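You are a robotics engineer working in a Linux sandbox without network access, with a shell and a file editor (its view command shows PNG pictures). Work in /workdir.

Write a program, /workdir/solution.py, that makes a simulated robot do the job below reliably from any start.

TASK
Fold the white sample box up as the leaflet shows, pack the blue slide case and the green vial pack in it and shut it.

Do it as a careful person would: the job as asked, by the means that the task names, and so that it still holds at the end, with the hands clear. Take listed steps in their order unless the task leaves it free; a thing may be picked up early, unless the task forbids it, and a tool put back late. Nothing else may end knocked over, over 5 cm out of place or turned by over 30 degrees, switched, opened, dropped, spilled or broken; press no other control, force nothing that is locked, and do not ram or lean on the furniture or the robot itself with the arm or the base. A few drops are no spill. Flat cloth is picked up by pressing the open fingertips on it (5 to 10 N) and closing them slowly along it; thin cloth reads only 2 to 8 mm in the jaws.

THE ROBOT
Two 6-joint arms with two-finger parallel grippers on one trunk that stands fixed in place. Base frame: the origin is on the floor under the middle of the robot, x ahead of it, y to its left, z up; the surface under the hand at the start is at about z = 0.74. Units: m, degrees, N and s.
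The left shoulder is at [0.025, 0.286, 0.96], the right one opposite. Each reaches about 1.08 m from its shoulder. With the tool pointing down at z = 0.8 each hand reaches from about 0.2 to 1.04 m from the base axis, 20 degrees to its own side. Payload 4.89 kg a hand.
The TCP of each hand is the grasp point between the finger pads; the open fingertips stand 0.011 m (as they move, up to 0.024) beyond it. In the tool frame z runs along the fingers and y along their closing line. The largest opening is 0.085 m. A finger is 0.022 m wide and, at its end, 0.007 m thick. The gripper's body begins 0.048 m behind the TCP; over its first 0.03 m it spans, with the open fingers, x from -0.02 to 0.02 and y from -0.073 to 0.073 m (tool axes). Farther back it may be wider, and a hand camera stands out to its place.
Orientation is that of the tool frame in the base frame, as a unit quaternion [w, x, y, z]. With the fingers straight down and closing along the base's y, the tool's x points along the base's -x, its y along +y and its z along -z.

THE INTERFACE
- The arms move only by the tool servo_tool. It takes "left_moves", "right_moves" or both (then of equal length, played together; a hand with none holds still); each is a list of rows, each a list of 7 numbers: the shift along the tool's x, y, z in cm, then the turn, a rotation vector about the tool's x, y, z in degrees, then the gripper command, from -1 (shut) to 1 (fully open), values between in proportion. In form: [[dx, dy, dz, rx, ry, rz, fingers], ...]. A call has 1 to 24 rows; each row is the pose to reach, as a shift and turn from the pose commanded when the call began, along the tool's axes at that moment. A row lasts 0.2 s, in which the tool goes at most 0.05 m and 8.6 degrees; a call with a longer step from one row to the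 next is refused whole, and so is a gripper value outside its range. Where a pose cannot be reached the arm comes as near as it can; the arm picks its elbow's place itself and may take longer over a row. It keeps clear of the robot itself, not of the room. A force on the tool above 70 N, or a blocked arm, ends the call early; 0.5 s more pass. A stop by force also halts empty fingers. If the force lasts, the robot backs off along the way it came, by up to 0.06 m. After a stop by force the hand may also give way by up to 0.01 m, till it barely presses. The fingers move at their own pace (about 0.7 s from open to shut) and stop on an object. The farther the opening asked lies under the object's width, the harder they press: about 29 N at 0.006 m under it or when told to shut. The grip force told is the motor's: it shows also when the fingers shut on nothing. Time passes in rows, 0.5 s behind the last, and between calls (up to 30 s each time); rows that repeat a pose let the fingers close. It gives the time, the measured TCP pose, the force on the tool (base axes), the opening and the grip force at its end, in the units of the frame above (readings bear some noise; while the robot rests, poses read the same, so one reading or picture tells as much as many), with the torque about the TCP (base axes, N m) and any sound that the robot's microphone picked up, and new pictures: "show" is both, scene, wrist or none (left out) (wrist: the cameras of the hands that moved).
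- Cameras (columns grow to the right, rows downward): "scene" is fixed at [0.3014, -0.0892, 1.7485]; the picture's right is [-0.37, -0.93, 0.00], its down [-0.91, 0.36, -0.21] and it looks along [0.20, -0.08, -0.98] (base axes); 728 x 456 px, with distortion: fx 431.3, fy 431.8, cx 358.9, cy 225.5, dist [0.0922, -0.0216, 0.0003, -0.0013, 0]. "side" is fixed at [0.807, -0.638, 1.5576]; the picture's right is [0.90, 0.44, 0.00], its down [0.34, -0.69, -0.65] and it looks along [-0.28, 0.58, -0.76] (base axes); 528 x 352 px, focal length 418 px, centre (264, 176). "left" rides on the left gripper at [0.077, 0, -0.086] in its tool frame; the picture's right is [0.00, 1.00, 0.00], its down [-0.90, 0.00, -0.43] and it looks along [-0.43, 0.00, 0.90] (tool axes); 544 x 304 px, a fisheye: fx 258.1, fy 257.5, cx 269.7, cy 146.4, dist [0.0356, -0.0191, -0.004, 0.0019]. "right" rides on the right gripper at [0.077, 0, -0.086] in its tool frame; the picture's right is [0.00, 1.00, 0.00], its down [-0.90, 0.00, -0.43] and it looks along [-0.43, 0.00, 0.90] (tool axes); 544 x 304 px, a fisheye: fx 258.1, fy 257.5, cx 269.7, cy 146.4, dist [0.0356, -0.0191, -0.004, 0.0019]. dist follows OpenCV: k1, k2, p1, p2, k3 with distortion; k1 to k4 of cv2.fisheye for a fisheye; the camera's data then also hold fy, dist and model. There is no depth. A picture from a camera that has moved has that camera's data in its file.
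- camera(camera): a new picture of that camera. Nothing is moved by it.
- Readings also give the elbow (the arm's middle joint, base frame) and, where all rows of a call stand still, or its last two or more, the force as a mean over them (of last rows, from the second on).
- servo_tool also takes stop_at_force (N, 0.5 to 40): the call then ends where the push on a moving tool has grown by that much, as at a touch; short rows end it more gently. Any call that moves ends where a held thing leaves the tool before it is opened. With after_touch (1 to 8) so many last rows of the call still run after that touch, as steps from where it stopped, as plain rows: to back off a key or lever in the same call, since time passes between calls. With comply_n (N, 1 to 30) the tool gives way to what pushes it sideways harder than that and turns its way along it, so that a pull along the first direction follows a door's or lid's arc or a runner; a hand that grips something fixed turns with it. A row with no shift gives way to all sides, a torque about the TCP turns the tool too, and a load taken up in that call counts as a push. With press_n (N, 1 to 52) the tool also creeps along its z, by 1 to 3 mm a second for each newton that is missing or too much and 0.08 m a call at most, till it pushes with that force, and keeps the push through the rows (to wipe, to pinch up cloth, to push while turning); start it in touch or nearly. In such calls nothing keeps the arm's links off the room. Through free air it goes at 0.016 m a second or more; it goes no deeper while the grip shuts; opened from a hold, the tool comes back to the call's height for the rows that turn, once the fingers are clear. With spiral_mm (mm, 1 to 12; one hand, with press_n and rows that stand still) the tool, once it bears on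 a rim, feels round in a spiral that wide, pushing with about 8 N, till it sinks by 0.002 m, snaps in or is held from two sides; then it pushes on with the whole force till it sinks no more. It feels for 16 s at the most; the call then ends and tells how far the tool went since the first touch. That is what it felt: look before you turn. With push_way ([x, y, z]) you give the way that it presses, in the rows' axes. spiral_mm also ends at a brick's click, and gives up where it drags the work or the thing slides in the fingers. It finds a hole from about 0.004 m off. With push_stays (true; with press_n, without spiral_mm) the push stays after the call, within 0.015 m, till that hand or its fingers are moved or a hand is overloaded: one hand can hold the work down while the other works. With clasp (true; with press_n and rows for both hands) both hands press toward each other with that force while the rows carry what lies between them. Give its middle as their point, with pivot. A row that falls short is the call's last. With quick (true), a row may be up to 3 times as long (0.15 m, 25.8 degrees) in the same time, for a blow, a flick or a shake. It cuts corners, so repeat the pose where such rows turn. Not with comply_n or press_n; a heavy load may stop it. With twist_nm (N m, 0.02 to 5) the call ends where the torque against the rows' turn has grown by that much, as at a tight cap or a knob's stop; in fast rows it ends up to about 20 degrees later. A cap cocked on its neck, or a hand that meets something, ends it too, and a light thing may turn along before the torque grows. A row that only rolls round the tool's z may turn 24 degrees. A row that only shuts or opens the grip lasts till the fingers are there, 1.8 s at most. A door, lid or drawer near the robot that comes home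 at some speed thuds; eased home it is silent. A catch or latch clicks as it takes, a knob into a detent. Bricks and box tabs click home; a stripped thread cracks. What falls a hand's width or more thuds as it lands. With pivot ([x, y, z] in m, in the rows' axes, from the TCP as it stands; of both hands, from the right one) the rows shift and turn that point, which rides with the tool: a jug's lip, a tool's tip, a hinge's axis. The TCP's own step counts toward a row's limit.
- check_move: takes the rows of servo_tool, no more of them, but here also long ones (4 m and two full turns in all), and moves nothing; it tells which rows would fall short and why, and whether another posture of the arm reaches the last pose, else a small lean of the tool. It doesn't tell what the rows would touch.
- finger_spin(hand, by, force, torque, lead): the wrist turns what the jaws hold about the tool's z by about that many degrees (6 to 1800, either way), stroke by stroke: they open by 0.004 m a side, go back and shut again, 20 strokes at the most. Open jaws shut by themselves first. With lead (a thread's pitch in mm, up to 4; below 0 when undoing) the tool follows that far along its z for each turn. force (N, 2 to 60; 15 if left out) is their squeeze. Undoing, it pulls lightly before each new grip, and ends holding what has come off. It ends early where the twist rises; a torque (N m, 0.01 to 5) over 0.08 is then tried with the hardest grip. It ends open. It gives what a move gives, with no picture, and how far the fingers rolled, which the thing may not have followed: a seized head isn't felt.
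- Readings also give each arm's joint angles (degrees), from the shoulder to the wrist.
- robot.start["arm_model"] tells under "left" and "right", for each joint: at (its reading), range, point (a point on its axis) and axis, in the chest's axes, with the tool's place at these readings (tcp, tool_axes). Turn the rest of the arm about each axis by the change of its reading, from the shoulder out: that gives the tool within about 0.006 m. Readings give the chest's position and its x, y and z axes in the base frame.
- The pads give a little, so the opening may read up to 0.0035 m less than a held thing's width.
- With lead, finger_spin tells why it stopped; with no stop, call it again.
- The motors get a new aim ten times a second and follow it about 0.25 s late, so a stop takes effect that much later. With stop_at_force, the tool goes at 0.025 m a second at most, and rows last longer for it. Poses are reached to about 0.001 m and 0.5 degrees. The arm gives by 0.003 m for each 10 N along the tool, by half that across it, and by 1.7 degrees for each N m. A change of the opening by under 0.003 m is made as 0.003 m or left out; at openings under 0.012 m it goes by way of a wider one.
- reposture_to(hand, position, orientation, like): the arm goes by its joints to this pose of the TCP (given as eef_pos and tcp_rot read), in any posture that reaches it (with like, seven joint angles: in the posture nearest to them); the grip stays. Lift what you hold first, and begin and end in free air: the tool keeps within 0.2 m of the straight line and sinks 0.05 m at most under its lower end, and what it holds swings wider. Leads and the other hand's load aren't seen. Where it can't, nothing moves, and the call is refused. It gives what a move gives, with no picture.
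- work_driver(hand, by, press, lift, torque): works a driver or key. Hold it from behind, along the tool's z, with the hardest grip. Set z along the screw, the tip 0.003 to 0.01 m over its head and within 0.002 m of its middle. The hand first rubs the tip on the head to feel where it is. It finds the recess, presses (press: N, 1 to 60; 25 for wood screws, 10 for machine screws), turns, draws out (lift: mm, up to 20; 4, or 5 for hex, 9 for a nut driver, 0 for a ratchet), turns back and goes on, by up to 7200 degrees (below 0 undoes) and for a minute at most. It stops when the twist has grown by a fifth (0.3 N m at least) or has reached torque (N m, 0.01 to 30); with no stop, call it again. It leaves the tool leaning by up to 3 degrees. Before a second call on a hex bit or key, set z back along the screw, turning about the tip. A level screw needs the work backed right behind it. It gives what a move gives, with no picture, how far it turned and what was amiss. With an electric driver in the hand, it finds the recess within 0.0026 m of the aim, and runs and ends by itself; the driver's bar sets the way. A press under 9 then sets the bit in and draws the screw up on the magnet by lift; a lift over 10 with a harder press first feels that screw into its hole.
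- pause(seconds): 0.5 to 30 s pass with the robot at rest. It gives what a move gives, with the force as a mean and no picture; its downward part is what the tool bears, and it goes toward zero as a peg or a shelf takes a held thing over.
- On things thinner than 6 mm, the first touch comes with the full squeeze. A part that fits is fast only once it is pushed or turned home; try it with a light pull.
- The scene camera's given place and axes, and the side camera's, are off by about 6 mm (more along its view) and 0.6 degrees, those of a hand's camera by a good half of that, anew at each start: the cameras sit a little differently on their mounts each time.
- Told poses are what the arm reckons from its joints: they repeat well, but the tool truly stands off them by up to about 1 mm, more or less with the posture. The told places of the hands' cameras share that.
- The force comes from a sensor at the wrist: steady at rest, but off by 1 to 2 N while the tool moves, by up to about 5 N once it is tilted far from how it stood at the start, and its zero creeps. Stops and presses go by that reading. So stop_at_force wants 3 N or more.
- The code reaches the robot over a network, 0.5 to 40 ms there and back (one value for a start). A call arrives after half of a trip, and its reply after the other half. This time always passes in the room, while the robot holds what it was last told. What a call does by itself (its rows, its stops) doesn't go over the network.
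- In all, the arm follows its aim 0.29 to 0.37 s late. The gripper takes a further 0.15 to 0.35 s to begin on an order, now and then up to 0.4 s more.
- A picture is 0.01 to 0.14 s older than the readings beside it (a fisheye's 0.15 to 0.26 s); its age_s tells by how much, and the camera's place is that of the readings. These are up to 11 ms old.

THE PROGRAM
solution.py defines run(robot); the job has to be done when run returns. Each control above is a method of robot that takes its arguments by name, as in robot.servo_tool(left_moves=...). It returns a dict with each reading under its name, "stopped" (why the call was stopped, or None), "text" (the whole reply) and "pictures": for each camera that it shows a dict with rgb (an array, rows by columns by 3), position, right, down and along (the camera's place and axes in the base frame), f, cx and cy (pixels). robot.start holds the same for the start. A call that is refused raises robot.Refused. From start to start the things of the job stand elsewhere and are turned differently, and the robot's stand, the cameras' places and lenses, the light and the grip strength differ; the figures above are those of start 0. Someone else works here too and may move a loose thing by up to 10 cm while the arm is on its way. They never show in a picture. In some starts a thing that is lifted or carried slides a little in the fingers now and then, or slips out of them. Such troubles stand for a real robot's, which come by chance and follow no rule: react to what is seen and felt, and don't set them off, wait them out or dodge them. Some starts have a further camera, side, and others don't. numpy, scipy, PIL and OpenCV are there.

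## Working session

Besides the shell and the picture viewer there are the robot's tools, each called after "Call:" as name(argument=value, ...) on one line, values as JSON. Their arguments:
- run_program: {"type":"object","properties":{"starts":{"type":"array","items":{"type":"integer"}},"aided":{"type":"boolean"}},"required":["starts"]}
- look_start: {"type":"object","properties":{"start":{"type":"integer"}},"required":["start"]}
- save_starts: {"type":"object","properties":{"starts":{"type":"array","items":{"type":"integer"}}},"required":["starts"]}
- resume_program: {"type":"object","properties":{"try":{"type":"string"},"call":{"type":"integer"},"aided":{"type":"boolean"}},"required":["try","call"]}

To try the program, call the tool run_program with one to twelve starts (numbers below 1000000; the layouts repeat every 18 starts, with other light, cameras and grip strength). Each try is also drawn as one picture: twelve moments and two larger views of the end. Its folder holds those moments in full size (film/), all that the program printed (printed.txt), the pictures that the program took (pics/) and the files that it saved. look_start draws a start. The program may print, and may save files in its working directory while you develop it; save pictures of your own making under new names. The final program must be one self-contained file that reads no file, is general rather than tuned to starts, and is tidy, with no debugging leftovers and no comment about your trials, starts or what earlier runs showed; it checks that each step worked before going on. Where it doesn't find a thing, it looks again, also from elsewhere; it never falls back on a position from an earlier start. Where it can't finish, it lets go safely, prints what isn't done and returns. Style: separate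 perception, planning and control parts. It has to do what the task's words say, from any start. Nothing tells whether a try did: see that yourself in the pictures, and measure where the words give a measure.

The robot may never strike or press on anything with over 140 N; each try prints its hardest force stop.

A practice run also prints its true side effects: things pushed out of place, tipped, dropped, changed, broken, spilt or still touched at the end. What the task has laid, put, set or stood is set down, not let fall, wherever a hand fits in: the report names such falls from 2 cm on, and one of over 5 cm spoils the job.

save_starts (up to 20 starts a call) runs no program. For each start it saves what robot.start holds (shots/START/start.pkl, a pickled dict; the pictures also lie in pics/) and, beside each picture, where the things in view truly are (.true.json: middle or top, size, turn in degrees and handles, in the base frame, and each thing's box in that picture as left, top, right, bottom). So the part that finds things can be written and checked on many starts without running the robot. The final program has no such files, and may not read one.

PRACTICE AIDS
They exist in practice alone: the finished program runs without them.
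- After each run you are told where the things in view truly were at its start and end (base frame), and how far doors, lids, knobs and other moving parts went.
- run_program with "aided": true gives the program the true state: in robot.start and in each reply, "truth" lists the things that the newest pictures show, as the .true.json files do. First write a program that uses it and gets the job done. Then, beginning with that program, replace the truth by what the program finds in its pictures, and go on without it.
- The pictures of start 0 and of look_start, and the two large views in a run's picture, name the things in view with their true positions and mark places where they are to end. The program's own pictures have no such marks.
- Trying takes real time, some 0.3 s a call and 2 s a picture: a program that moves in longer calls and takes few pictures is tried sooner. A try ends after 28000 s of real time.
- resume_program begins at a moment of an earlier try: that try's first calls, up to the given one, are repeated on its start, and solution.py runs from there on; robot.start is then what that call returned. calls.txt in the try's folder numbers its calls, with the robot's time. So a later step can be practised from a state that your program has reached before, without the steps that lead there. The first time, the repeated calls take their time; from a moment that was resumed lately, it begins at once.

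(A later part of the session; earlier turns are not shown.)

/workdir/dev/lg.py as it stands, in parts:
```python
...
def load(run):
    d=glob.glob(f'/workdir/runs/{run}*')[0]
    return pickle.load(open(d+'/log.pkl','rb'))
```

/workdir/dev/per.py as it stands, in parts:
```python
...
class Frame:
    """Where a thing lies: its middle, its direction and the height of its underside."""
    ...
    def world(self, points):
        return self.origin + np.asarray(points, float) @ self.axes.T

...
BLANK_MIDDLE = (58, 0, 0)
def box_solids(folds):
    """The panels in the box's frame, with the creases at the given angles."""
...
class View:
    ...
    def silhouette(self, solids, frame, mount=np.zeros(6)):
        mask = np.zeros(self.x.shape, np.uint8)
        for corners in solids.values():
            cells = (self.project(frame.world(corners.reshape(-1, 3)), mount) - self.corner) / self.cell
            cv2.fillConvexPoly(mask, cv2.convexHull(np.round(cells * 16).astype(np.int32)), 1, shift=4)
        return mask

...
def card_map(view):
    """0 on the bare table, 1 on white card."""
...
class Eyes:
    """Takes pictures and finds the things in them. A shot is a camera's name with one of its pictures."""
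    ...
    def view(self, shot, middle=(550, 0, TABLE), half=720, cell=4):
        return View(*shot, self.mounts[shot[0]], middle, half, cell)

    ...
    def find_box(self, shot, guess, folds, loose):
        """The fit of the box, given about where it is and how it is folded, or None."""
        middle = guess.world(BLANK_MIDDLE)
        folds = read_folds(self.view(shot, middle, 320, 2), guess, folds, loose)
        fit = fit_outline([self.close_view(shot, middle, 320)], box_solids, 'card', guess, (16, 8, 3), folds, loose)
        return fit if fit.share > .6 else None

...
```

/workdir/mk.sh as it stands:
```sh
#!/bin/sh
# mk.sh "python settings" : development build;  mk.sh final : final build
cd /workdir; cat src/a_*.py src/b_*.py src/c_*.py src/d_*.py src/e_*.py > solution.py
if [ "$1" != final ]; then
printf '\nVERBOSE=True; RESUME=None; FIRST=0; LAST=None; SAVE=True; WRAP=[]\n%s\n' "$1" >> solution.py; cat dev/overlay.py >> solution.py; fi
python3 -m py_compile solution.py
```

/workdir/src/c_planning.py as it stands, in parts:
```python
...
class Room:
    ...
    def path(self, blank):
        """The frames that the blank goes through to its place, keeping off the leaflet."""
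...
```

```bash
cd /workdir && cat src/e_job.py
```

```text
# ----------------------------------------------------------------------------- the job

ATTEMPTS = 4


def both(panel, value):
    return {f'{side} {panel}': value for side in SIDES}


def sign_of(panel):
    return SIDES[panel.split()[0]]


class Job:
    """The steps of the job. Each one looks first, so it can be begun again after a mishap."""

    def __init__(self, robot):
        self.hands, self.eyes = Hands(robot), Eyes(robot)
        self.room = None
        self.box = None
        self.folds = dict.fromkeys(PANELS, 0.)
        self.loose = ()
        self.pinned = None
        self.clicks = 0
        self.packed = {}

    def steps(self):
        return [('make room for the blank', self.make_room),
                ('fold the sides up', self.fold_sides),
                ('fold the front ears in', self.fold_front_ears),
                ('raise the front wall', self.raise_front_wall),
                ('roll the inner wall in and click its tabs home', self.lock_front_wall),
                ('fold the back ears in', self.fold_back_ears),
                ("crease the lid's wings and flap", self.crease_lid),
                ('raise the back wall and the lid', self.raise_lid),
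                ('pack the slide case and the vial pack', self.pack),
                ('shut the lid', self.shut_lid)]

    def let_go(self):
        self.pinned = None
        for hand in SIDES:
            self.hands.back_out(hand)
        self.step_aside()

    # Looking

    def step_aside(self, *hands):
        """Takes the hands up and out of the scene camera's way."""
        paths = {}
        for hand in hands or SIDES:
            point, axes, opening = self.hands.pose(hand)
            above = np.array([point[0], point[1], max(point[2], TABLE + 200)])
            paths[hand] = [(above, axes, opening), (np.array([400, 520 * SIDES[hand], TABLE + 250]), tool(180), 0.)]
        self.hands.go_both(paths)

    def shot_from(self, hand, *poses):
        self.hands.go(hand, *poses, rest=2)
        return self.eyes.take(hand)

    def overview(self):
        """Shots of the whole table: first from the scene camera, then from the hands."""
        self.step_aside()
        yield self.eyes.take('scene')
        for hand, side in SIDES.items():
            shots = [self.shot_from(hand, (np.array([x, side * y, TABLE + 320]), tool(180), 0.)) for x, y in ((400, 330), (540, 330), (500, 60))]
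            self.step_aside(hand)
            yield from shots

    def survey(self, wanted):
        """Finds the box and the wanted items; returns the items' frames."""
        fit, items = None, dict.fromkeys(wanted)
        for shot in self.overview():
            fit = fit or self.eyes.search_box(shot, self.folds, self.loose)
            items = {item: frame or self.eyes.find_item(item, shot) for item, frame in items.items()}
            if fit and all(items.values()):
                self.box = fit.frame
                return items
        raise Failed(f"the {next((item.name for item in items if not items[item]), 'box')} was not found")

    def look(self, hand, point, camera, loose=()):
        """Finds the box anew with a hand's camera, and the angles of its loose creases."""
        self.loose = tuple(loose)
        shot = self.shot_from(hand, self.box.pose(point, tool(camera)))
        fit = self.eyes.find_box(shot, self.box, self.folds, self.loose)
        if fit is None or not fit.frame.is_near(self.box, 20, 8):
            raise Failed('the box is not where it was')
        self.box, self.folds = fit.frame, fit.folds
        return shot

    def calibrate(self):
        """Measures the flat blank, the cameras' errors and the free room."""
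        for _ in range(ATTEMPTS):
            self.survey(())
            shots = [self.eyes.take('scene')]
            above = self.box.world((40, 0, 200))
            for hand in SIDES:
                shots += [self.shot_from(hand, (above, tool(180 + turn * SIDES[hand]), 0.)) for turn in (90, 0, -90)]
                self.step_aside(hand)
            if self.eyes.calibrate(shots, self.box):
                items = self.survey(ITEMS)
                self.room = Room(*self.eyes.free_depth(self.eyes.take('scene'), self.box), self.box, items)
                return
        raise Failed('the blank was not recognised from near by')

    # Making room

    def make_room(self):
        """Moves the items out of the way and, while it is flat, brings the blank to its place."""
        if self.room is None:
            self.calibrate()
        for _ in range(10):
            items = self.survey([item for item in ITEMS if item not in self.packed])
            must_slide = max(self.folds.values()) < 8 and not self.room.is_in_place(self.box)
            path = self.room.path(self.box) if must_slide else [self.box]
            areas = self.room.needed_areas(path)
            in_the_way = [item for item, frame in items.items() if clearance(item, frame, areas) < 8]
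            if in_the_way:
                self.park(in_the_way[0], items, areas)
            elif must_slide:
                self.slide_blank(path)
            else:
                return
        raise Failed('no room could be made round the box')

    def park(self, item, items, areas):
        hand, spot = nearer_hand(items[item]), self.room.parking_place(item, items, areas)
        self.pick(hand, item, items[item])
        self.carry(hand, [self.hands.pose(hand)[0], spot.origin], 28)
        self.set_down(hand, item, spot, wrist_heading(spot.yaw))

    def slide_blank(self, path):
        """Slides the blank over the table between both hands' open fingertips."""
        hands = self.hands
        left_side, camera, path = clamp_stroke(path)

        def poses(frames, gap, z):
            return {hand: [frame.pose((0, left_side * side * (130 + FINGER_HALF + gap), z), tool(camera), WIDE) for frame in frames]
                    for hand, side in SIDES.items()}

        hands.go_both(poses(path[:1], 10, 130))
        hands.go_both(poses(path[:1], 10, 8))
        hands.go_both(poses(path[:1], 10, .8), 2.5)
        hands.go_both(poses(path[:1], -.7, .8), 2.5)
        hands.go_both(poses(path, -.7, .8))
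        hands.go_both(poses(path[-1:], 6, .8), 4.)
        hands.go_both(poses(path[-1:], 6, 80))

    # Carrying

    def pick(self, hand, item, frame):
        """Grips the item across its width, looking again till it is seen to lie still."""
        hands = self.hands

        def pose(z):
            return frame.pose((0, 0, z), tool(wrist_heading(frame.yaw) - frame.yaw), item.width + 26)

        hands.go(hand, pose(200))
        for _ in range(ATTEMPTS):
            expected, frame = frame, self.eyes.find_item(item, self.shot_from(hand, pose(75)), frame, frame.z)
            if frame is None:
                break
            if frame.is_near(expected, 10, 8, 180):
                hands.go(hand, pose(50), pose(item.height + 6))
                if hands.feel(hand, pose(item.height - 5), 6, 2.5):
                    break
                hands.grip(hand, item.width - 7)
                if abs(hands.width(hand) - item.width + 1) < 4:
                    return
                break
        raise Failed(f'the {item.name} was not gripped')

    def carry(self, hand, places, height):
        """Takes the held item over the places with its underside at about that height."""
        _, axes, opening = self.hands.pose(hand)
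        self.hands.go(hand, *[(np.array([x, y, TABLE + height + GRIP_HEIGHT]), axes, opening) for x, y, _ in places])

    def set_down(self, hand, item, target, camera):
        """Sets the held item down on the target, however it has shifted in the fingers."""
        hands = self.hands
        point, _, opening = hands.pose(hand)
        axes = tool(camera)
        shot = self.shot_from(hand, (np.array([target.x, target.y, point[2]]), axes, opening))
        point = hands.tip(hand)
        held = self.eyes.find_item(item, shot, target, point[2] - GRIP_HEIGHT)
        shift = np.clip((held.origin - point) @ axes[:, 0], -35, 35) if held else 0.

        def pose(z):
            return target.origin - axes[:, 0] * shift + UP * z, axes, opening

        hands.go(hand, pose(point[2] - target.z))
        landed = hands.feel(hand, pose(GRIP_HEIGHT + 7), 8, 5.) or hands.feel(hand, pose(1), 8)
        if hands.tip(hand)[2] > target.z + item.height + 4:
            raise Failed(f'the {item.name} met something on its way down')
        hands.grip(hand, item.width + 6)
        hands.lift(hand, 80)

    # Folding

    def pin(self, hand, u, toward, lean, newtons):
        """Holds the box down with one hand's shut fingers, unless they do so already."""
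        hands, axes = self.hands, tool(toward, lean)
        if self.pinned == (hand, u) and hands.force(hand)[2] > newtons / 2:
            return
        self.unpin()
        touch = CARD + FINGER_HALF * cos_sin(lean)[1]
        hands.go(hand, *[self.box.pose((u, 0, z), axes) for z in (90, touch + 12, touch + 4)])
        hands.feel(hand, self.box.pose((u, 0, touch - 4), axes), 4)
        hands.press(hand, newtons)
        self.pinned = hand, u

    def unpin(self):
        if self.pinned:
            self.hands.lift(self.pinned[0], 85)
        self.pinned = None

    def fold_till(self, least, fold, pin, view, also_loose=()):
        """Folds the panels one by one till a look shows each of them at its least angle.

        fold(panel) returns the angle at which the panel should come to rest.
        """
        self.hands.go(view[0], self.box.pose(view[1], tool(view[2])))
        for _ in range(2 * len(least) + 1):
            self.pin(*pin)
            self.look(*view, [*also_loose, *least])
            short = [panel for panel, angle in least.items() if self.folds[panel] < angle]
            if not short:
                return
            self.folds[short[0]] = fold(short[0])
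        raise Failed(f'the {short[0]} did not stay folded')

    def pry(self, hand, crease, angles, push=13.):
        """Lifts a flat panel by pushing on its edge, so that a finger will fit under it."""
        hands, length = self.hands, crease.length
        hands.go(hand, *[crease.at(length + 7, z) for z in (70, 12, 4)])
        hands.tare(hand)
        for _ in range(3):
            hands.feel(hand, crease.at(length + 7, -4), 3, .8)
            floor = crease.place_of(hands.tip(hand))[1] - .3
            if floor < 1.2:
                break
        r = length + 1
        for _ in range(7):
            hands.go(hand, crease.at(r, floor), step=3., rest=1)
            force = crease.along(hands.force(hand), 0)
            if force > push - 2.5:
                break
            r -= np.clip((push - force) * .33, .7, 3.5)
        else:
            raise Failed("the panel's edge was not felt")
        error = crease.place_of(hands.tip(hand))[0] - length
        crease.point, r = crease.point + crease.out * error, r - error
        for last, angle in zip((0, *angles), angles):
            hands.go(hand, crease.behind((last + angle) / 2, r, -floor), crease.behind(angle, r, -floor))
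            force = crease.along(hands.force(hand), angle)
            if force < 2:
                break
            r -= np.clip((push - force) * .3, -2, 2.5)

    def fold_panel(self, hand, panel, crease, over, seconds):
        """Folds a panel past its angle and holds it there, since the card springs back."""
        hands, length = self.hands, crease.length
        if self.folds[panel] < 20:
            self.pry(hand, crease, (3, 10, 19, 29, 40))
            hands.go(hand, crease.behind(36, length + 2), crease.at(length + 6, .6 * length), crease.at(length + 6, 2.5))
        else:
            hands.go(hand, crease.at(length + 6, 70), crease.at(length + 6, 2.5))
        up = [crease.behind(angle, length - 2, np.interp(angle, [14, 35], [.19 * length, 9])) for angle in range(14, 90, 8)]
        down = [crease.behind(angle, length - 11) for angle in np.linspace(90, over, (over - 90) // 8 + 2)]
        hands.go(hand, *up, *down, rest=1)
        hands.wait(seconds)
        hands.go(hand, *down[::-1], crease.at(.7 * length, length - 11), crease.at(.7 * length, 75))
        return over * REST_SHARE

    def fold_ear(self, hand, end, side, over):
        hands = self.hands
        hands.go(hand, ear_pose(self.box, end, side, 0, 75, 14), ear_pose(self.box, end, side, 0, gap=14))
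        arc = [ear_pose(self.box, end, side, angle) for angle in np.linspace(0, over, 16)]
        hands.go(hand, *arc)
        hands.wait(4)
        hands.go(hand, *arc[:5:-1], ear_pose(self.box, end, side, 60, 75))
        return over * REST_SHARE

    def fold_sides(self):
        def fold(panel):
            side = sign_of(panel)
            return self.fold_panel('left', panel, Crease(self.box, (-10, side * 81.4), side * 90, 48.6, -90), 136, 5)

        self.fold_till(both('side', 65), fold, PIN_FROM_BACK, ('left', (-70, 0, 170), -90))

    def fold_front_ears(self):
        self.fold_till(both('front ear', 60), lambda panel: self.fold_ear('left', -1, sign_of(panel), 160),
                       PIN_FROM_BACK, ('left', (-70, 0, 170), -90), both('side', 0))

    def raise_front_wall(self):
        hands = self.hands

        def fold(_):
            hands.go('left', self.box.pose((-190, 0, 110), tool(180)))
            crease = Crease(self.box, (-122, 0), 180, 51, 180)
            if self.folds['front wall'] < 12:
                self.pry('left', crease, (3, 10, 19, 28, 37, 46))
                hands.wait(2)
                hands.go('left', crease.behind(42, 53))
            hands.go('left', crease.at(59, 30), crease.at(63, 12, 30))
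            crease = Crease(self.box, (-71.8, 0), 180, 101.2, 180)
            hands.go('left', *[crease.behind(angle, np.interp(angle, [10, 30, 60, 90], [97, 93, 88, 85]),
                                             np.interp(angle, [10, 30, 90], [6, 8, 0]), np.interp(angle, [30, 90], [30, 10]))
                               for angle in (10, 20, 30, 42, 54, 66, 78, 90)], step=8.)
            hands.wait(2)
            hands.go('left', crease.at(30, 80), crease.at(95, 75), crease.at(110, 130))
            self.folds.update({'wall top': 7, 'inner wall': 11})
            return 40

        self.fold_till({'front wall': 28}, fold, PIN_FROM_BACK, ('left', (-80, 0, 170), -90), both('side', 0))

    def lock_front_wall(self):
        self.unpin()
        self.look('left', (-60, 0, 190), -90, ['front wall', *both('side', 0)])
        self.roll_inner_wall()
        self.seat_tabs()
        self.look('left', (-60, 0, 190), -90, ['front wall'])
        if self.folds['front wall'] < 80:
            self.folds.update({**both('side', 80), 'wall top': 27, 'inner wall': 70})
        if self.folds['front wall'] < 80 or self.clicks < 2:
            raise Failed('the tabs did not click home')

    def roll_inner_wall(self):
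        """The right hand holds a side upright while the left one turns the inner wall in and pinches it to the front wall."""
        hands, box, axes = self.hands, self.box, tool(0, 30)
        hands.go('right', box.pose((20, -88, 75), axes, 50), box.pose((20, -88, 16), axes, 50))
        hands.go_on('right', *[box.pose((20, v, 16), axes, opening) for v, opening in ((-85, 30), (-81.4, 12), (-81.4, 0))], step=1.5, rest=1)
        hands.press('right', 15)
        approach = [((-215, 120), (-182, 155)), ((-215, 50), (-182, 85)), ((-205, 22), (-172, 57)), ((-153, 27), (-120, 62)),
                    ((-115, 42), (-82, 77)), ((-88, 46), (-55, 82))]
        roll = [((-77, 42), (-43, 77)), ((-76, 30), (-39, 66)), ((-75, 22), (-38, 56)), ((-75, 19), (-40, 47)),
                ((-74.5, 17), (-42, 36)), ((-74, 16), (-47, 26)), ((-73.5, 16), (-54, 19))]
        hands.go_on('left', *[straddle(box, *tips, -30) for tips in approach])
        hands.go_on('left', *[straddle(box, *tips, -30) for tips in roll], step=4., turn=3.)
        hands.go_on('left', box.pose((-68.5, -30, 14), tool(-90)), rest=6)
        self.folds.update({'front wall': 55, 'wall top': 27, 'inner wall': 70})
        if not 6 < hands.width('left') < 24:
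            raise Failed('the inner wall did not roll in')
        hands.grip('right', 30)
        hands.lift('right', 75)

    def seat_tabs(self):
        """Presses the top of the pinched wall down till the tabs click, and lets go."""
        hands, box, axes = self.hands, self.box, tool(0, 20, 45)
        hands.go('right', box.pose((-20, 60, 90), axes), box.pose((-70, 60, 75), axes), box.pose((-70, 60, 62), axes))
        hands.tare('right')
        for z in range(53, 25, -3):
            hands.go('right', box.pose((-70, 60, z), axes), step=3., rest=1)
            self.clicks += hands.heard('click')
            if self.clicks >= 2 or hands.force('right')[2] > 58:
                break
        hands.lift('right', 50)
        hands.go('right', box.pose((60, 60, 120), tool(-90)), box.pose((150, 0, 170), tool(-90)))
        hands.grip('left', 30)
        hands.lift('left', 70)
        self.folds.update({**both('side', 89.5), 'front wall': 90, 'wall top': 81, 'inner wall': 98})

    def fold_back_ears(self):
        self.fold_till(both('back ear', 60), lambda panel: self.fold_ear('right', 1, sign_of(panel), 166),
                       PIN_FROM_FRONT, ('right', (130, 0, 170), -90))

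    def crease_lid(self):
        def fold(panel):
            if panel != 'flap':
                side = sign_of(panel)
                return self.fold_panel('right', panel, Crease(self.box, (208, side * 77.1), side * 90, 40, -90), 156, 5)
            self.hands.go('right', self.box.pose((300, 0, 90), tool(0)))
            return self.fold_panel('right', panel, Crease(self.box, (252.6, 0), 0, 40, 0), 92, 2)

        self.fold_till({**both('wing', 70), 'flap': 30}, fold, PIN_ON_LID, ('right', (240, 0, 150), -90))

    def raise_lid(self):
        hands = self.hands

        def fold(_):
            crease = Crease(self.box, (71.6, 0), 0, 181, 0)
            hands.go('right', crease.at(225, 190), crease.at(225, 70, 35))
            if self.folds['back wall'] < 10:
                hands.go('right', crease.at(215, 17, 35), crease.at(196, 17, 35))
                arc = [behind_lid(wall, lid, 19, 55) for wall, lid in ((8, 7), (16, 10), (24, 12), (34, 12), (46, 12))]
                hands.go('right', *[crease.at(*point, 35) for point in arc], step=10.)
                hands.wait(3)
                hands.go('right', *[crease.at(*behind_lid(wall, 10, 19, 50), 35) for wall in (36, 26, 16)], crease.at(225, 70, 40))
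            hands.go('right', crease.at(215, 22, 45), crease.at(150, 22, 45))
            arc = [behind_lid(wall, 10, radius) - (0, drop) for wall, radius, drop in ((25, 95, 8), (45, 75, 0), (70, 55, 0), (91, 45, 0))]
            hands.go('right', *[crease.at(*point, 45) for point in arc], step=10.)
            hands.wait(4)
            hands.go('right', *[crease.at(r, z, lean) for r, z, lean in ((30, 90, 45), (100, 70, 45), (200, 70, 45), (260, 120, 20), (240, 220, 0))])
            return 43

        self.fold_till({'back wall': 30}, fold, PIN_FROM_FRONT, ('right', (190, 0, 215), -90))
        self.unpin()

    # Packing and shutting

    def look_inside(self):
        """Finds the box and notes which items lie flat on its floor."""
        shot = self.look('left', (-10, 0, 190), -90, ['back wall'])
        found = {item: self.eyes.find_item(item, shot, self.box, TABLE + CARD) for item in ITEMS}
        self.packed = {item: frame for item, frame in found.items() if frame and lies_inside(item, frame, self.box)}

    def pack(self):
        self.look_inside()
        for item in ITEMS:
            if item in self.packed:
                continue
            box, frame = self.box, self.survey([item])[item]
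            if not self.box.is_near(box, 12, 4):
                raise Failed('the box is not where it was')
            self.box, hand, target = box, nearer_hand(frame), box.moved(1.5, item.packed_v, 0, CARD)
            self.pick(hand, item, frame)
            way = way_into_box(box, frame)
            self.carry(hand, [self.hands.pose(hand)[0], *way], 28)
            self.carry(hand, way[-1:], 64)
            camera = min((90, 270), key=lambda side: abs(side - wrist_heading(frame.yaw)))
            self.set_down(hand, item, target, camera + wrapped(box.yaw - camera, 180))
            if hand == 'right':
                self.hands.go(hand, box.pose((0, 0, 200), self.box.axes.T @ self.hands.pose(hand)[1]))
                self.step_aside(hand)
            self.look_inside()
            if item not in self.packed:
                raise Failed(f'the {item.name} does not lie in the box')

    def shut_lid(self):
        hands = self.hands
        self.look('left', (-10, 0, 190), -90, ['back wall'])
        box = self.box
        front = Crease(box, (-73.3, 0), 180, 0, 180)
        hands.go('left', front.at(20, 110, 45, WIDE), front.at(12, 46, 45, WIDE), front.at(0, 46, 45, WIDE))
        hands.go('right', box.pose((330, 0, 200), tool(-90)), straddle(box, (320, 70), (283, 120)))
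        hands.go_on('right', *[straddle(box, *tips) for tips in (((215, 45), (178, 95)), ((185, 40), (150, 90)), ((150, 48), (115, 98)))], step=15.)
        for slope, lower in ((90, (105, 53)), (70, (85, 48)), (55, (76, 42)), (44, (74.5, 37)), (34, (74.5, 33)), (24, (74.5, 30))):
            hands.go_on('right', straddle(box, lower, on_lid(slope)), step=8., turn=5.)
        hands.go('left', front.at(22, 50, 30), front.at(28, 72))
        hands.go('left', *[front.at(r, z) for r, z in ((15, 72), (9, 63), (3, 56), (-5, 56), (-13.5, 56))], step=4.)
        for slope in (17, 10):
            hands.go_on('right', straddle(box, (74.5, 25), on_lid(slope)), step=2., turn=2.)
        hands.go('left', front.at(10, 58), front.at(10, 100), front.at(-45, 100), front.at(-45, 75))
        hands.feel('left', front.at(-45, 50.5), 12, 3.)
        hands.wait(3)
        hands.go_on('right', straddle(box, (95, 35), (30, 85)), straddle(box, (150, 80), (85, 130)))
        hands.lift('left', 60)
        self.step_aside('right')
        self.folds.update({**both('wing', 90), 'back wall': 89, 'lid': 92, 'flap': 88})
        self.look('left', (-10, 0, 190), -90)
        self.step_aside()


def attempt(job, step, refused):
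    """Does a step; after a mishap it lets go, looks round and begins the step again. Returns the last trouble, or None."""
    trouble = None
    for _ in range(ATTEMPTS):
        try:
            if trouble:
                job.let_go()
                job.make_room()
            step()
            return None
        except (Failed, refused) as error:
            trouble = error
    return trouble


def run(robot):
    job = Job(robot)
    steps = job.steps()
    for index, (_, step) in enumerate(steps):
        trouble = attempt(job, step, robot.Refused)
        if trouble:
            with suppress(Failed, robot.Refused):
                job.let_go()
            print(f'Stopped: {trouble}. Not done:', '; '.join(name for name, _ in steps[index:]))
            return
    print('The box is folded, packed and shut.')
```

```bash
cd /workdir && cat dev/overlay.py; cat dev/tr.sh; cat dev/lg.py
```

```text
# ================= development overlay =================
import pickle, os
SHORT = {'left side': 'Ls', 'right side': 'Rs', 'left front ear': 'Lfe', 'right front ear': 'Rfe', 'left back ear': 'Lbe', 'right back ear': 'Rbe', 'front wall': 'fw', 'wall top': 'wt', 'inner wall': 'iw', 'back wall': 'bw', 'lid': 'lid', 'left lid wing': 'Lw', 'right lid wing': 'Rw', 'lid flap': 'flap'}
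def truth(r):
    return {t['name'].replace('white sample box', '').strip() or 'box': t for t in r.get('truth', [])}
def true_frame(T):
    b = T['box']; c = np.array(b['centre']) * 1000
    ax = {'left side': (-0.0, 81.4), 'right side': (0, -81.4), 'back wall': (71.7, 0), 'front wall': (-71.7, 0)}
    P = [(np.zeros(2), c[:2])] + [(np.array(v), np.array(T[k]['pivot'][:2]) * 1000) for k, v in ax.items() if k in T]
    if 'lid' in T and abs(T.get('back wall', {'now': 9})['now']) < 2 and abs(T['lid']['now']) < 2: P.append((np.array([186.2, 0]), np.array(T['lid']['centre'][:2]) * 1000))
    a = np.array([p[0] for p in P]); w = np.array([p[1] for p in P]); am, wm = a.mean(0), w.mean(0); a = a - am; w = w - wm
    yaw = np.degrees(np.arctan2(np.sum(a[:, 0] * w[:, 1] - a[:, 1] * w[:, 0]), np.sum(a * w))) if len(P) > 2 else b['yaw'] + 90
    o = wm - turned(UP, yaw)[:2, :2] @ am
    return Frame(o[0], o[1], yaw)
LOG = []; DEV = {'T': {}, 'n': 0, 'angles': {}, 'calls': 0}
def note(job, tag, hand=None):
    r = job.hands.reading; T = truth(r); s = f"{r['time']:.0f}s c{DEV['calls']} {tag}"
    if hand and job.box: s += f" tip {np.round(job.box.local(job.hands.tip(hand)), 1).tolist()} F {np.round(job.hands.force(hand) @ job.box.axes, 1).tolist()}"
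    ch = {v: round(T[k]['now']) for k, v in SHORT.items() if k in T and abs(T[k]['now'] - DEV['angles'].get(v, 0)) > 1.5}
    DEV['angles'].update(ch); s += ' ' + ' '.join(f'{k}={v}' for k, v in ch.items())
    if 'box' in T and job.box:
        t = true_frame(T); s += f" box{np.round(job.box.local(t.origin))[:2].astype(int).tolist()},{wrapped(t.yaw - job.box.yaw):.0f}" + (f" tilt{T['box']['tilt']}" if T['box']['tilt'] else '')
    print(s)
class Spy:
    def __init__(self, robot): self.r = robot; self.start = robot.start; self.Refused = robot.Refused
    def __getattr__(self, name):
        def call(**kw):
            DEV['calls'] += 1
            out = getattr(self.r, name)(**kw)
            if 'truth' in out: DEV['T'] = truth(out)
            if name == 'camera': LOG.append({'camera': kw['camera'], 'picture': out['pictures'][kw['camera']], 'truth': out.get('truth'), 'folds': dict(DEV['job'].folds), 'loose': DEV['job'].loose, 'box': vars(DEV['job'].box) if DEV['job'].box else None, 'call': DEV['calls'], 'step': DEV.get('step')})
            if name == 'servo_tool':
                F = max(np.linalg.norm(out[h + '_contact_force']) for h in SIDES)
                with open('trace.txt', 'a') as f:
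                    job = DEV['job']; fr = job.box or Frame(0, 0, 0)
                    hs = [h for h in SIDES if h + '_moves' in kw]
                    f.write(f"c{DEV['calls']} {out['time']:.0f}s " + ' '.join(f"{h[0]} {np.round(fr.local(np.array(out[h + '_eef_pos']) * 1000 + Rotation.from_quat(np.roll(out[h + '_tcp_rot'], -1)).as_matrix()[:, 2] * finger_reach(job.hands.opening[h])), 1).tolist()} F{np.round(np.array(out[h + '_contact_force']) @ fr.axes, 1).tolist()} w{out[h + '_width'] * 1000:.0f}" for h in hs)
                            + ' ' + ' '.join(f"{v}={DEV['T'][k]['now']:.0f}" for k, v in SHORT.items() if k in DEV['T'] and abs(DEV['T'][k]['now']) > 1.5) + (' STOP ' + out['stopped'][:60] if out['stopped'] else '') + (' HEARD' + out['text'].partition('heard')[2][:25].split('\n')[0] if 'heard' in out['text'] else '') + '\n')
            return out
        return call
def wrap(name):
    inner = getattr(Job, name)
    def outer(self, *a, **k):
        out = inner(self, *a, **k); note(self, name); return out
    setattr(Job, name, outer)
for _n in WRAP: wrap(_n)
def err(f):
    if 'box' not in DEV['T'] or len([k for k in ('left side', 'right side', 'back wall', 'front wall') if k in DEV['T']]) < 2: return ''
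    t = true_frame(DEV['T']); return f"err {np.round(t.local(f.origin)[:2], 1).tolist()},{wrapped(f.yaw - t.yaw):.1f}"
def trace(s):
    with open('trace.txt', 'a') as f: f.write(s + '\n')
def _fb(self, shot, guess, folds, loose, inner=Eyes.find_box):
    f = inner(self, shot, guess, folds, loose); inv = {k.replace('lid wing', 'wing').replace('lid flap', 'flap'): k for k in SHORT}
    trace(f"  box {shot[0]} " + ('None' if f is None else f"share {f.share:.2f} {err(f.frame)} at {f.frame.x:.0f},{f.frame.y:.0f},{f.frame.yaw:.0f} " + ' '.join(f"{SHORT[inv[k]]} {f.folds[k]:.0f}/{DEV['T'].get(inv[k], {}).get('now', '')}" for k in loose)))
    return f
Eyes.find_box = _fb
def _fi(self, item, shot, near=None, z=TABLE, inner=Eyes.find_item):
    f = inner(self, item, shot, near, z); t = DEV['T'].get(item.name)
    trace(f"  {item.colour} {shot[0]} " + ('None' if f is None else f"at {f.x:.0f},{f.y:.0f},{f.z - TABLE:.0f},{f.yaw:.0f}") + (f" true {np.round(np.array(t['centre']) * 1000 - [0, 0, TABLE + 9]).tolist()} {t['yaw'] % 180} tilt {t.get('tilt')}" if t else ''))
    return f
Eyes.find_item = _fi
def _cal(self, shots, blank, inner=Eyes.calibrate):
    f = inner(self, shots, blank); trace(f"  calib {f and err(f)} " + str({k: np.round(v, 1).tolist() for k, v in self.mounts.items()})); return f
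Eyes.calibrate = _cal
_init = Failed.__init__
def _loud(self, *a):
    _init(self, *a)
    if not isinstance(self, Slipped) or DEV.get('step') in (0, 8): note(DEV['job'], f'!! {str(a[0])[:110]}'); trace(f'  !! {a[0]}')
Failed.__init__ = _loud
def run(robot):
    job = DEV['job'] = Job(Spy(robot)); steps = job.steps()
    if RESUME: RESUME(job)
    try:
        for index, (name, step) in list(enumerate(steps))[FIRST:LAST]:
            DEV['step'] = index; trace(f'== {index} {name}')
            trouble = attempt(job, step, robot.Refused)
            if trouble:
                note(job, f'FAILED in {name}: {str(trouble)[:200]}'); return
            if VERBOSE: note(job, f'== {index}')
        note(job, 'DONE')
    finally:
        if SAVE: pickle.dump({'log': LOG, 'mounts': job.eyes.mounts, 'room': job.room and vars(job.room) | {'place': vars(job.room.place)}}, open('log.pkl', 'wb'))
STATES = [{}, {}, both('side', 77), both('front ear', 90), {'front wall': 40, 'wall top': 7, 'inner wall': 11},
          {**both('side', 89.5), 'front wall': 90, 'wall top': 81, 'inner wall': 98}, both('back ear', 94), {**both('wing', 88), 'flap': 50}, {'back wall': 43}, {}]
def resume_from(folder):
    def hook(job):
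        for s in STATES[:FIRST + 1]: job.folds.update(s)
        L = pickle.load(open(f'/workdir/runs/{folder}/log.pkl', 'rb')); job.eyes.mounts = L['mounts']
        job.room = Room.__new__(Room); vars(job.room).update(L.get('room') or {'near': 290, 'far': 798, 'place': {'x': 540, 'y': 10, 'yaw': -90}}); job.room.place = Frame(**job.room.place)
        DEV['T'] = truth(job.hands.robot.r.start)
        if 'box' not in DEV['T']: job.eyes.take('scene')
        job.box = true_frame(DEV['T'])
        if FIRST == 9: job.packed = dict.fromkeys(ITEMS)
    return hook
if isinstance(RESUME, str): RESUME = resume_from(RESUME)
if 'EXP' in globals():
    Job.steps = lambda self: [('exp', lambda: EXP(self))] * 12
    LAST = FIRST + 1
#!/bin/sh
# tr.sh N [pattern to drop]: tail of newest trace
d=$(ls -d /workdir/runs/* | tail -1); tail -$1 $d/trace.txt | sed -E "s/ ($2)=-?[0-9]+//g; s/STOP stopped in row [0-9]+ \([a-z ]+\): /STOP /" | cut -c1-170
import pickle, sys, glob, numpy as np
sys.path.insert(0,'/workdir')
def load(run):
    d=glob.glob(f'/workdir/runs/{run}*')[0]
    return pickle.load(open(d+'/log.pkl','rb'))
```

```bash
cd /workdir && ./mk.sh "ATTEMPTS=2; VERBOSE=True" && echo ok
```

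```text
ok
```

Call:
run_program(starts=[0], aided=true)

```text
start 0: the program ran to its end; ended at 240 s after 134 calls; force stops 0; side effects: sp box is still touched; picture: runs/040_start0/film.png
truly, at the start (base frame, m): white sample box middle [0.448, -0.075, 0.741], turned -95.0 degrees; blue slide case middle [0.475, 0.128, 0.749], turned 173.0 degrees; white sample box inside top [0.45, -0.075, 0.743], turned -95.0 degrees; green vial pack middle [0.47, -0.372, 0.749], turned -134.0 degrees; white sample box right back ear middle [0.533, -0.189, 0.741], turned to 0.0 degrees (shut 90.0, open 0.0); white sample box right side middle [0.438, -0.18, 0.741], turned to -0.0 degrees (shut 90.0, open 0.0); white sample box right lid wing middle [0.628, -0.187, 0.741], turned to 0.0 degrees (shut 90.0, open 0.0); white sample box left back ear middle [0.553, 0.021, 0.741], turned to 0.0 degrees (shut 90.0, open 0.0); white sample box left lid wing middle [0.646, 0.002, 0.741], turned to 0.0 degrees (shut 90.0, open 0.0); white sample box left side middle [0.458, 0.031, 0.741], turned to -0.0 degrees (shut 90.0, open 0.0); white sample box right front ear middle [0.341, -0.171, 0.741], turned to -0.0 degrees (shut 90.0, open 0.0); white sample box lid middle [0.634, -0.092, 0.741], turned to -0.0 degrees (shut 90.0, open 0.0); white sample box back wall middle [0.544, -0.084, 0.741], turned to -0.0 degrees (shut 90.0, open 0.0); box leaflet middle [0.916, -0.014, 0.873], turned -80.0 degrees; white sample box lid flap middle [0.719, -0.1, 0.741], turned to 0.0 degrees (shut 90.0, open 0.0); white sample box left front ear middle [0.361, 0.04, 0.741], turned to -0.0 degrees (shut 90.0, open 0.0)
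truly, at the end (base frame, m): white sample box middle [0.543, 0.001, 0.741], turned 180.0 degrees; blue slide case middle [0.478, 0.29, 0.749], turned 173.0 degrees; white sample box inside top [0.543, -0.001, 0.743], turned 180.0 degrees; green vial pack middle [0.4, -0.383, 0.749], turned -134.0 degrees; white sample box left side middle [0.629, 0.0, 0.765], turned to 78.2 degrees (shut 90.0, open 0.0); white sample box back wall middle [0.542, -0.095, 0.741], turned to 0.2 degrees (shut 90.0, open 0.0); white sample box right side middle [0.456, 0.002, 0.765], turned to 76.6 degrees (shut 90.0, open 0.0); white sample box left front ear middle [0.63, 0.098, 0.765], turned to -0.8 degrees (shut 90.0, open 0.0); white sample box right back ear middle [0.455, -0.094, 0.765], turned to -0.1 degrees (shut 90.0, open 0.0); white sample box left back ear middle [0.629, -0.095, 0.765], turned to -0.7 degrees (shut 90.0, open 0.0); white sample box front wall middle [0.544, 0.097, 0.742], turned to 0.1 degrees (shut 90.0, open 0.0); white sample box lid middle [0.541, -0.185, 0.742], turned to -0.0 degrees (shut 90.0, open 0.0); white sample box right front ear middle [0.457, 0.099, 0.765], turned to 0.1 degrees (shut 90.0, open 0.0); white sample box wall top middle [0.544, 0.124, 0.742], turned to -0.0 degrees (shut 90.0, open 0.0); white sample box right lid wing middle [0.446, -0.188, 0.742], turned to 0.1 degrees (shut 90.0, open 0.0); white sample box left lid wing middle [0.636, -0.189, 0.742], turned to 0.0 degrees (shut 90.0, open 0.0)
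truly, parts that move: white sample box right back ear turns from 90 (shut) to 0 (open) degrees: 0 at the start, -0.1 to 0.2 on the way, -0.1 at the end; white sample box right side turns from 90 (shut) to 0 (open) degrees: -0 at the start, -0.1 to 132.1 on the way, 76.6 at the end; white sample box right lid wing turns from 90 (shut) to 0 (open) degrees: 0 at the start, 0 to 0.1 on the way, 0.1 at the end; white sample box left back ear turns from 90 (shut) to 0 (open) degrees: 0 at the start, -0.8 to 0.1 on the way, -0.7 at the end; white sample box left lid wing turns from 90 (shut) to 0 (open) degrees: 0 at the start, 0 to 0 on the way, 0 at the end; white sample box left side turns from 90 (shut) to 0 (open) degrees: -0 at the start, -0.1 to 134.6 on the way, 78.2 at the end; white sample box right front ear turns from 90 (shut) to 0 (open) degrees: -0 at the start, -0 to 0.1 on the way, 0.1 at the end; white sample box lid turns from 90 (shut) to 0 (open) degrees: -0 at the start, -0.1 to 0.1 on the way, -0 at the end
112s c64 == 0  box[1, -1],0
201s c112 !! the panel's edge was not felt Ls=78 Rs=77 box[0, 0],-0
240s c134 !! the panel's edge was not felt  box[0, 0],0
240s c134 FAILED in fold the sides up: the panel's edge was not felt  box[0, 0],0
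```

```bash
cd /workdir && cat runs/040_start0/trace.txt | cut -c1-190
```

```text
== 0 make room for the blank
c1 4s l [399.3, 519.0, 250.0] F[0.1, -0.4, -0.1] w0 r [399.9, -519.5, 249.6] F[-0.4, 0.3, 0.1] w0 
  box scene share 1.00  at 447,-79,-5 
c4 9s l [39.9, -0.4, 199.3] F[0.6, -0.1, -0.5] w0 
c6 12s l [40.0, -0.1, 199.5] F[0.2, 0.6, -0.4] w0 
c8 16s l [39.9, -0.3, 199.7] F[0.5, -0.2, -0.4] w0 
c10 20s l [-104.5, 592.1, 250.1] F[0.2, -0.6, -0.2] w0 
c11 24s r [40.0, -0.2, 199.5] F[-0.4, -0.3, 0.2] w0 
c13 27s r [40.0, 0.1, 199.7] F[-0.6, -0.4, 0.1] w0 
c15 31s r [40.1, 0.1, 199.7] F[-0.4, -0.0, -0.4] w0 
c17 34s r [-5.6, -443.1, 250.5] F[-0.6, 0.3, 0.1] w0 
  calib  {'scene': [-1.6, -3.3, -6.1, -0.2, -0.2, 0.0], 'left': [-1.5, -3.8, 4.1, -0.0, -0.1, -0.0], 'right': [1.5, 0.5, 3.7, 0.1, 0.2, 0.1]}
c18 38s l [-104.2, 591.7, 249.6] F[-0.2, -0.8, -0.7] w0 r [-5.7, -443.1, 250.0] F[0.1, 0.2, 0.2] w0 
  box scene share 1.00  at 449,-74,-5 
  blue scene at 477,130,0,173 true [475.0, 128.0, 0.0] 173.0 tilt 0
  green scene at 471,-372,0,46 true [470.0, -372.0, 0.0] 46.0 tilt 0
c21 40s l [-105.0, 586.2, 249.6] F[-0.3, -0.4, -0.7] w0 r [-7.0, -448.7, 250.0] F[0.1, 0.0, 0.1] w0 
  box scene share 1.00  at 449,-74,-5 
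  blue scene at 477,130,0,173 true [475.0, 128.0, 0.0] 173.0 tilt 0
  green scene at 471,-372,0,46 true [470.0, -372.0, 0.0] 46.0 tilt 0
c23 45s l [8.6, 205.1, 199.8] F[0.0, -0.3, -0.7] w65 
c24 47s l [9.0, 204.6, 74.9] F[0.2, 0.2, 0.4] w65 
  blue left at 475,129,0,173 true [475.0, 128.0, 0.0] 173.0 tilt 0
c26 48s l [6.3, 204.1, 23.6] F[-0.2, -0.4, 0.5] w65 
c27 49s l [7.1, 203.9, 12.8] F[0.5, -0.6, 0.4] w65 
c28 51s l [7.1, 203.9, 7.3] F[0.8, -1.0, 0.0] w39 
c29 53s l [-4.3, 365.2, 36.1] F[-0.4, -0.5, -1.3] w39 
c30 54s l [-4.0, 365.2, 35.9] F[0.1, -0.4, -1.2] w39 
  blue left at 481,291,28,173 true [480.0, 290.0, 29.0] 173.0 tilt 0
c32 55s l [-4.9, 365.6, 35.8] F[0.2, -0.9, -0.6] w39 
c33 57s l [-5.3, 365.1, 14.5] F[0.6, -0.1, 0.4] w39 
c34 60s l [-5.0, 364.9, 7.2] F[0.5, -0.5, 0.2] w39  STOP stopped in row 11 (left hand): the force on the tool changed
c35 61s l [-5.0, 364.9, 8.8] F[0.5, -0.5, -0.3] w45 
c36 63s l [-5.2, 365.0, 88.5] F[0.4, -0.4, -0.2] w45 
c37 66s l [-105.3, 586.6, 249.7] F[-0.4, -0.8, -0.4] w0 r [-6.9, -448.6, 249.9] F[-0.4, -0.3, 0.2] w0 
  box scene share 1.00  at 449,-74,-5 
  blue scene at 480,293,0,176 true [478.0, 290.0, 0.0] 173.0 tilt 0
  green scene at 471,-372,0,46 true [470.0, -372.0, 0.0] 46.0 tilt 0
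c39 70s r [49.0, -294.7, 199.3] F[-0.4, -0.3, 0.6] w77 
c40 71s r [48.9, -295.7, 74.3] F[0.0, -0.1, 0.4] w77 
  green right at 470,-371,0,46 true [470.0, -372.0, 0.0] 46.0 tilt 0
c42 72s r [48.1, -294.1, 23.7] F[-0.3, -0.1, 0.7] w77 
c43 74s r [48.0, -294.1, 12.7] F[-0.3, 0.2, 0.3] w77 
c44 77s r [48.2, -294.1, 5.0] F[-0.8, -0.3, 3.3] w49 
c45 78s r [-15.9, -309.0, 35.8] F[-0.3, 0.1, -0.5] w49 
c46 79s r [-15.7, -308.9, 35.7] F[-0.0, 0.2, -0.4] w49 
  green right at 407,-376,28,46 true [404.0, -380.0, 30.0] 46.0 tilt 0
c48 80s r [-19.2, -312.8, 35.4] F[-0.1, 0.3, -0.1] w49 
c49 82s r [-19.0, -312.7, 14.6] F[-0.5, -0.3, 0.0] w49 
c50 84s r [-18.9, -313.0, 5.1] F[-0.2, 0.2, 0.5] w49  STOP stopped in row 11 (right hand): the force on the tool change
c51 86s r [-18.9, -313.0, 7.5] F[-0.2, 0.1, 0.3] w56 
c52 88s r [-19.0, -312.8, 87.6] F[-0.6, 0.1, -0.4] w56 
c53 90s l [-104.6, 586.4, 249.5] F[-0.1, -0.4, -0.2] w0 r [-6.6, -449.6, 249.6] F[-0.5, 0.3, 0.0] w0 
  box scene share 1.00  at 449,-74,-5 
  blue scene at 481,294,0,172 true [478.0, 290.0, 0.0] 173.0 tilt 0
  green scene at 401,-383,0,46 true [400.0, -383.0, 0.0] 46.0 tilt 0
c55 95s l [-0.4, 150.0, 130.6] F[-0.3, 0.4, -0.4] w85 r [-0.2, -151.4, 128.8] F[-0.3, -0.0, 0.1] w85 
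c56 96s l [-0.3, 149.9, 9.3] F[0.2, -0.7, 0.4] w85 r [-0.5, -152.1, 7.8] F[-0.1, 0.3, 0.3] w85 
c57 97s l [-0.3, 149.9, 1.7] F[-0.4, 0.2, 0.7] w85 r [-0.3, -151.8, 0.7] F[-1.2, -0.2, 2.0] w85 
c58 99s l [-0.1, 140.0, 1.5] F[0.7, 1.3, 0.1] w85 r [0.2, -140.9, 0.8] F[-1.0, -1.5, 0.1] w85 
c59 104s l [216.4, 111.2, 1.2] F[1.6, -0.2, -0.4] w85 r [-60.9, 68.3, 0.6] F[-3.4, -1.2, 3.8] w86 
c60 105s l [222.0, 104.3, 1.6] F[2.7, -1.0, -0.4] w85 r [-57.6, 78.2, 0.7] F[-3.7, -0.5, 1.4] w85 
c61 106s l [228.2, 104.9, 1.3] F[-0.1, -0.2, -0.1] w85 r [-63.3, 77.7, 0.8] F[0.1, 0.0, 0.8] w85 
c62 107s l [228.5, 106.1, 80.9] F[-0.4, 0.1, -0.9] w85 r [-63.3, 77.6, 79.5] F[-0.3, -0.2, -0.4] w85 
c63 112s l [-105.0, 586.4, 249.8] F[0.6, -0.2, -1.1] w0 r [-6.6, -448.8, 249.8] F[-0.6, 0.1, 0.3] w0 
  box scene share 1.00  at 541,6,-90 
  blue scene at 480,293,0,175 true [478.0, 290.0, 0.0] 173.0 tilt 0
  green scene at 401,-383,0,46 true [400.0, -383.0, 0.0] 46.0 tilt 0
== 1 fold the sides up
c65 118s l [-70.8, 0.0, 170.8] F[0.8, -0.1, 0.6] w0 
c66 122s r [25.6, 0.0, 12.3] F[-0.2, -1.5, 0.0] w0 
c67 124s r [25.8, 0.4, 9.6] F[-0.2, -1.2, 0.3] w0  STOP stopped in row 6 (right hand): the force on the tool changed
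c68 125s r [25.7, 0.1, 9.1] F[0.9, -9.7, 37.0] w0 
c69 127s l [-70.3, -0.4, 170.7] F[1.0, 0.0, -0.4] w0 
  box left share 0.88 err [-0.2, 0.2],-0.0 at 540,5,-90 Ls -0/0.1 Rs -0/0.1
c71 130s l [-9.3, 147.9, 3.9] F[0.7, 0.3, 0.5] w0 
c72 133s l [-9.1, 147.9, -0.1] F[-0.4, 0.3, 0.9] w0  STOP stopped in row 10 (left hand): the force on the tool changed
c73 134s l [-10.0, 142.0, 0.0] F[0.1, 0.8, 0.7] w0 
c74 135s l [-10.3, 140.1, 0.1] F[0.7, 4.2, -0.2] w0 
c75 136s l [-10.5, 140.1, 1.0] F[1.6, 13.6, -0.5] w0 
c76 137s l [-10.7, 140.0, 3.2] F[1.9, 13.7, -0.5] w0 Ls=4
c77 138s l [-10.7, 139.3, 7.7] F[1.9, 12.8, -1.5] w0 Ls=9
c78 139s l [-10.8, 137.8, 14.3] F[1.3, 11.8, -2.4] w0 Ls=17
c79 140s l [-10.8, 134.9, 22.1] F[1.4, 12.5, 1.0] w0 Ls=27
c80 141s l [-10.7, 129.9, 30.6] F[0.8, 12.7, 4.1] w0 Ls=39
c81 143s l [-10.5, 145.7, 2.7] F[1.0, 0.9, -0.2] w0 Ls=14
c82 147s l [-10.3, 66.3, 29.7] F[0.3, 3.4, 2.0] w0 Ls=134
c84 155s l [-10.3, 124.8, 74.3] F[0.2, -0.3, -0.9] w0 Ls=78
c85 157s l [-70.0, -0.9, 169.2] F[1.1, 0.6, -0.1] w0 Ls=78
  box left share 0.86 err [-0.3, 0.5],-0.1 at 540,6,-90 Ls 81/78.2 Rs -1/0.1
c87 160s l [-10.4, -148.2, 3.0] F[0.5, 0.3, -0.2] w0 Ls=78
c88 162s l [-9.9, -148.1, 0.1] F[0.6, -0.0, 0.6] w0 Ls=78 STOP stopped in row 7 (left hand): the force on the tool changed 
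c89 163s l [-10.0, -142.5, -0.1] F[1.7, 0.7, 0.6] w0 Ls=78
c90 165s l [-10.0, -140.6, 0.1] F[0.2, -6.3, 2.8] w0 Ls=78
c91 166s l [-10.2, -139.8, 0.2] F[1.0, -9.5, 3.5] w0 Ls=78
c92 167s l [-10.2, -139.4, 0.1] F[-0.2, -11.6, 4.2] w0 Ls=78
c93 168s l [-10.4, -139.0, 0.5] F[-0.4, -7.9, -0.8] w0 Ls=78
c94 169s l [-10.9, -137.6, 5.1] F[0.3, -11.3, -1.5] w0 Ls=78 Rs=6
c95 170s l [-11.3, -136.3, 10.8] F[0.6, -11.9, -1.9] w0 Ls=78 Rs=13
c96 171s l [-11.4, -133.5, 18.3] F[-1.8, -13.2, -0.2] w0 Ls=78 Rs=22
c97 172s l [-11.3, -129.2, 26.3] F[-3.2, -15.6, 4.0] w0 Ls=78 Rs=33
c98 173s l [-10.1, -144.8, 2.3] F[0.5, 0.4, 0.1] w0 Ls=78 Rs=11
c99 177s l [-10.3, -65.1, 29.6] F[2.4, -2.1, 2.9] w0 Ls=78 Rs=132
c101 185s l [-10.3, -124.6, 74.4] F[1.2, 0.3, -0.4] w0 Ls=78 Rs=77
c102 187s l [-70.9, -0.2, 169.9] F[1.4, -0.7, -0.9] w0 Ls=78 Rs=77
  box left share 0.77 err [-0.2, 0.2],-0.2 at 545,6,-91 Ls -5/78.2 Rs 77/76.7
c104 190s l [-11.6, 148.3, 4.2] F[0.9, -0.3, 0.1] w0 Ls=78 Rs=77
c105 192s l [-10.6, 148.7, 0.0] F[1.1, -0.5, 0.4] w0 Ls=78 Rs=77 STOP stopped in row 7 (left hand): the force on the tool changed 
c106 194s l [-10.1, 141.8, 0.0] F[0.6, 2.0, 1.2] w0 Ls=78 Rs=77
c107 195s l [-10.1, 138.0, 0.0] F[0.6, 1.4, 1.0] w0 Ls=78 Rs=77
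c108 196s l [-10.2, 135.3, -0.2] F[-0.0, 1.1, 2.1] w0 Ls=78 Rs=77
c109 197s l [-10.0, 131.7, -0.1] F[1.0, 0.6, 0.5] w0 Ls=78 Rs=77
c110 198s l [-10.2, 128.5, 0.0] F[0.9, 1.8, 1.6] w0 Ls=78 Rs=77
c111 200s l [-10.2, 125.0, 0.1] F[1.6, 1.0, 2.3] w0 Ls=78 Rs=77
c112 201s l [-10.4, 121.1, -0.1] F[1.7, 0.5, 1.0] w0 Ls=78 Rs=77
  !! the panel's edge was not felt
c113 202s l [-10.0, 120.9, 99.0] F[0.8, 0.1, -0.9] w0 Ls=78 Rs=77
c114 203s l [-10.0, 120.6, 109.1] F[1.0, -0.5, -0.8] w0 Ls=78 Rs=77
c115 204s r [83.0, -2.7, 75.0] F[-0.1, -1.6, -0.4] w0 Ls=78 Rs=77
c116 205s r [83.1, -2.8, 85.4] F[0.0, -1.4, -0.1] w0 Ls=78 Rs=77
c117 210s l [-512.5, -151.3, 247.8] F[0.7, 0.3, -0.6] w0 r [526.8, -139.1, 249.0] F[-0.5, -0.3, 0.2] w0 
c118 211s l [-513.1, -149.7, 249.9] F[0.7, -0.2, -0.4] w0 r [526.9, -139.2, 249.0] F[-0.4, -0.4, 0.3] w0 
  box scene share 0.95  at 540,1,-90 Ls 77/ Rs 85/
  blue scene at 480,293,0,175 true [478.0, 290.0, 0.0] 173.0 tilt 0
  green scene at 401,-383,0,46 true [400.0, -383.0, 0.0] 46.0 tilt 0
c120 216s l [-70.8, -0.1, 169.8] F[0.5, -0.1, -0.6] w0 Ls=78 Rs=77
c121 221s r [24.9, -0.5, 12.6] F[0.2, -1.6, 0.1] w0 Ls=78 Rs=77
c122 222s r [24.8, -0.5, 9.5] F[-0.2, -1.5, 0.4] w0 Ls=78 Rs=77 STOP stopped in row 6 (right hand): the force on the tool changed
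c123 224s r [25.2, -0.4, 9.0] F[-0.1, -9.9, 37.9] w0 Ls=78 Rs=77
c124 226s l [-70.3, -0.4, 169.7] F[1.2, 0.5, -0.7] w0 Ls=78 Rs=77
  box left share 0.72 err [-0.3, 0.3],-0.1 at 543,1,-91 Ls -6/78.2 Rs 77/76.6
c126 229s l [-11.0, 147.6, 3.5] F[0.4, -0.9, 0.7] w0 Ls=78 Rs=77
c127 231s l [-11.1, 148.1, -0.1] F[1.3, 0.3, 1.5] w0 Ls=78 Rs=77 STOP stopped in row 8 (left hand): the force on the tool changed 
c128 232s l [-9.8, 141.6, 0.0] F[0.3, 0.0, 1.5] w0 Ls=78 Rs=77
c129 234s l [-10.5, 138.9, -0.1] F[0.9, 1.1, 0.8] w0 Ls=78 Rs=77
c130 235s l [-10.4, 134.9, -0.2] F[1.2, 0.9, 0.8] w0 Ls=78 Rs=77
c131 236s l [-10.2, 131.6, 0.2] F[1.4, -0.2, 0.4] w0 Ls=78 Rs=77
c132 237s l [-10.5, 128.0, -0.1] F[0.6, 0.6, 0.9] w0 Ls=78 Rs=77
c133 238s l [-10.3, 124.9, -0.2] F[0.3, 1.3, 0.9] w0 Ls=78 Rs=77
c134 240s l [-10.2, 121.2, -0.1] F[0.8, 1.1, 1.8] w0 Ls=78 Rs=77
  !! the panel's edge was not felt
```

```bash
cd /workdir && cat > dev/v1.py <<'E'
import sys; sys.path.insert(0,'/workdir/dev')
from lg import *; from per import *
L=load(sys.argv[1]); eyes=Eyes(None); eyes.mounts=L['mounts']
out=[]
for c in map(int,sys.argv[2:]):
    e=[e for e in L['log'] if e['call']==c][0]
    box=Frame(**e['box']); shot=(e['camera'],e['picture'])
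    v=eyes.view(shot,box.world(BLANK_MIDDLE),320,2)
    f=eyes.find_box(shot,box,e['folds'],e['loose'])
    img=np.clip(v.rgb,0,255).astype(np.uint8).copy()
    folds=f.folds if f else e['folds']
    m=v.silhouette(box_solids(folds),f.frame if f else box)
    cs,_=cv2.findContours(m,cv2.RETR_LIST,cv2.CHAIN_APPROX_NONE); cv2.drawContours(img,cs,-1,(255,0,0),1)
    cm=np.dstack([(card_map(v)*255).astype(np.uint8)]*3)
    raw=cv2.resize(e['picture']['rgb'],(572,320))
    out.append(np.hstack([raw,img,cm]))
cv2.imwrite('/workdir/dev/v.png',np.vstack(out)[...,::-1])
E
cat src/a_*.py src/b_*.py > dev/per.py; python3 dev/v1.py 040 86 103
```

```text
(no output)
```

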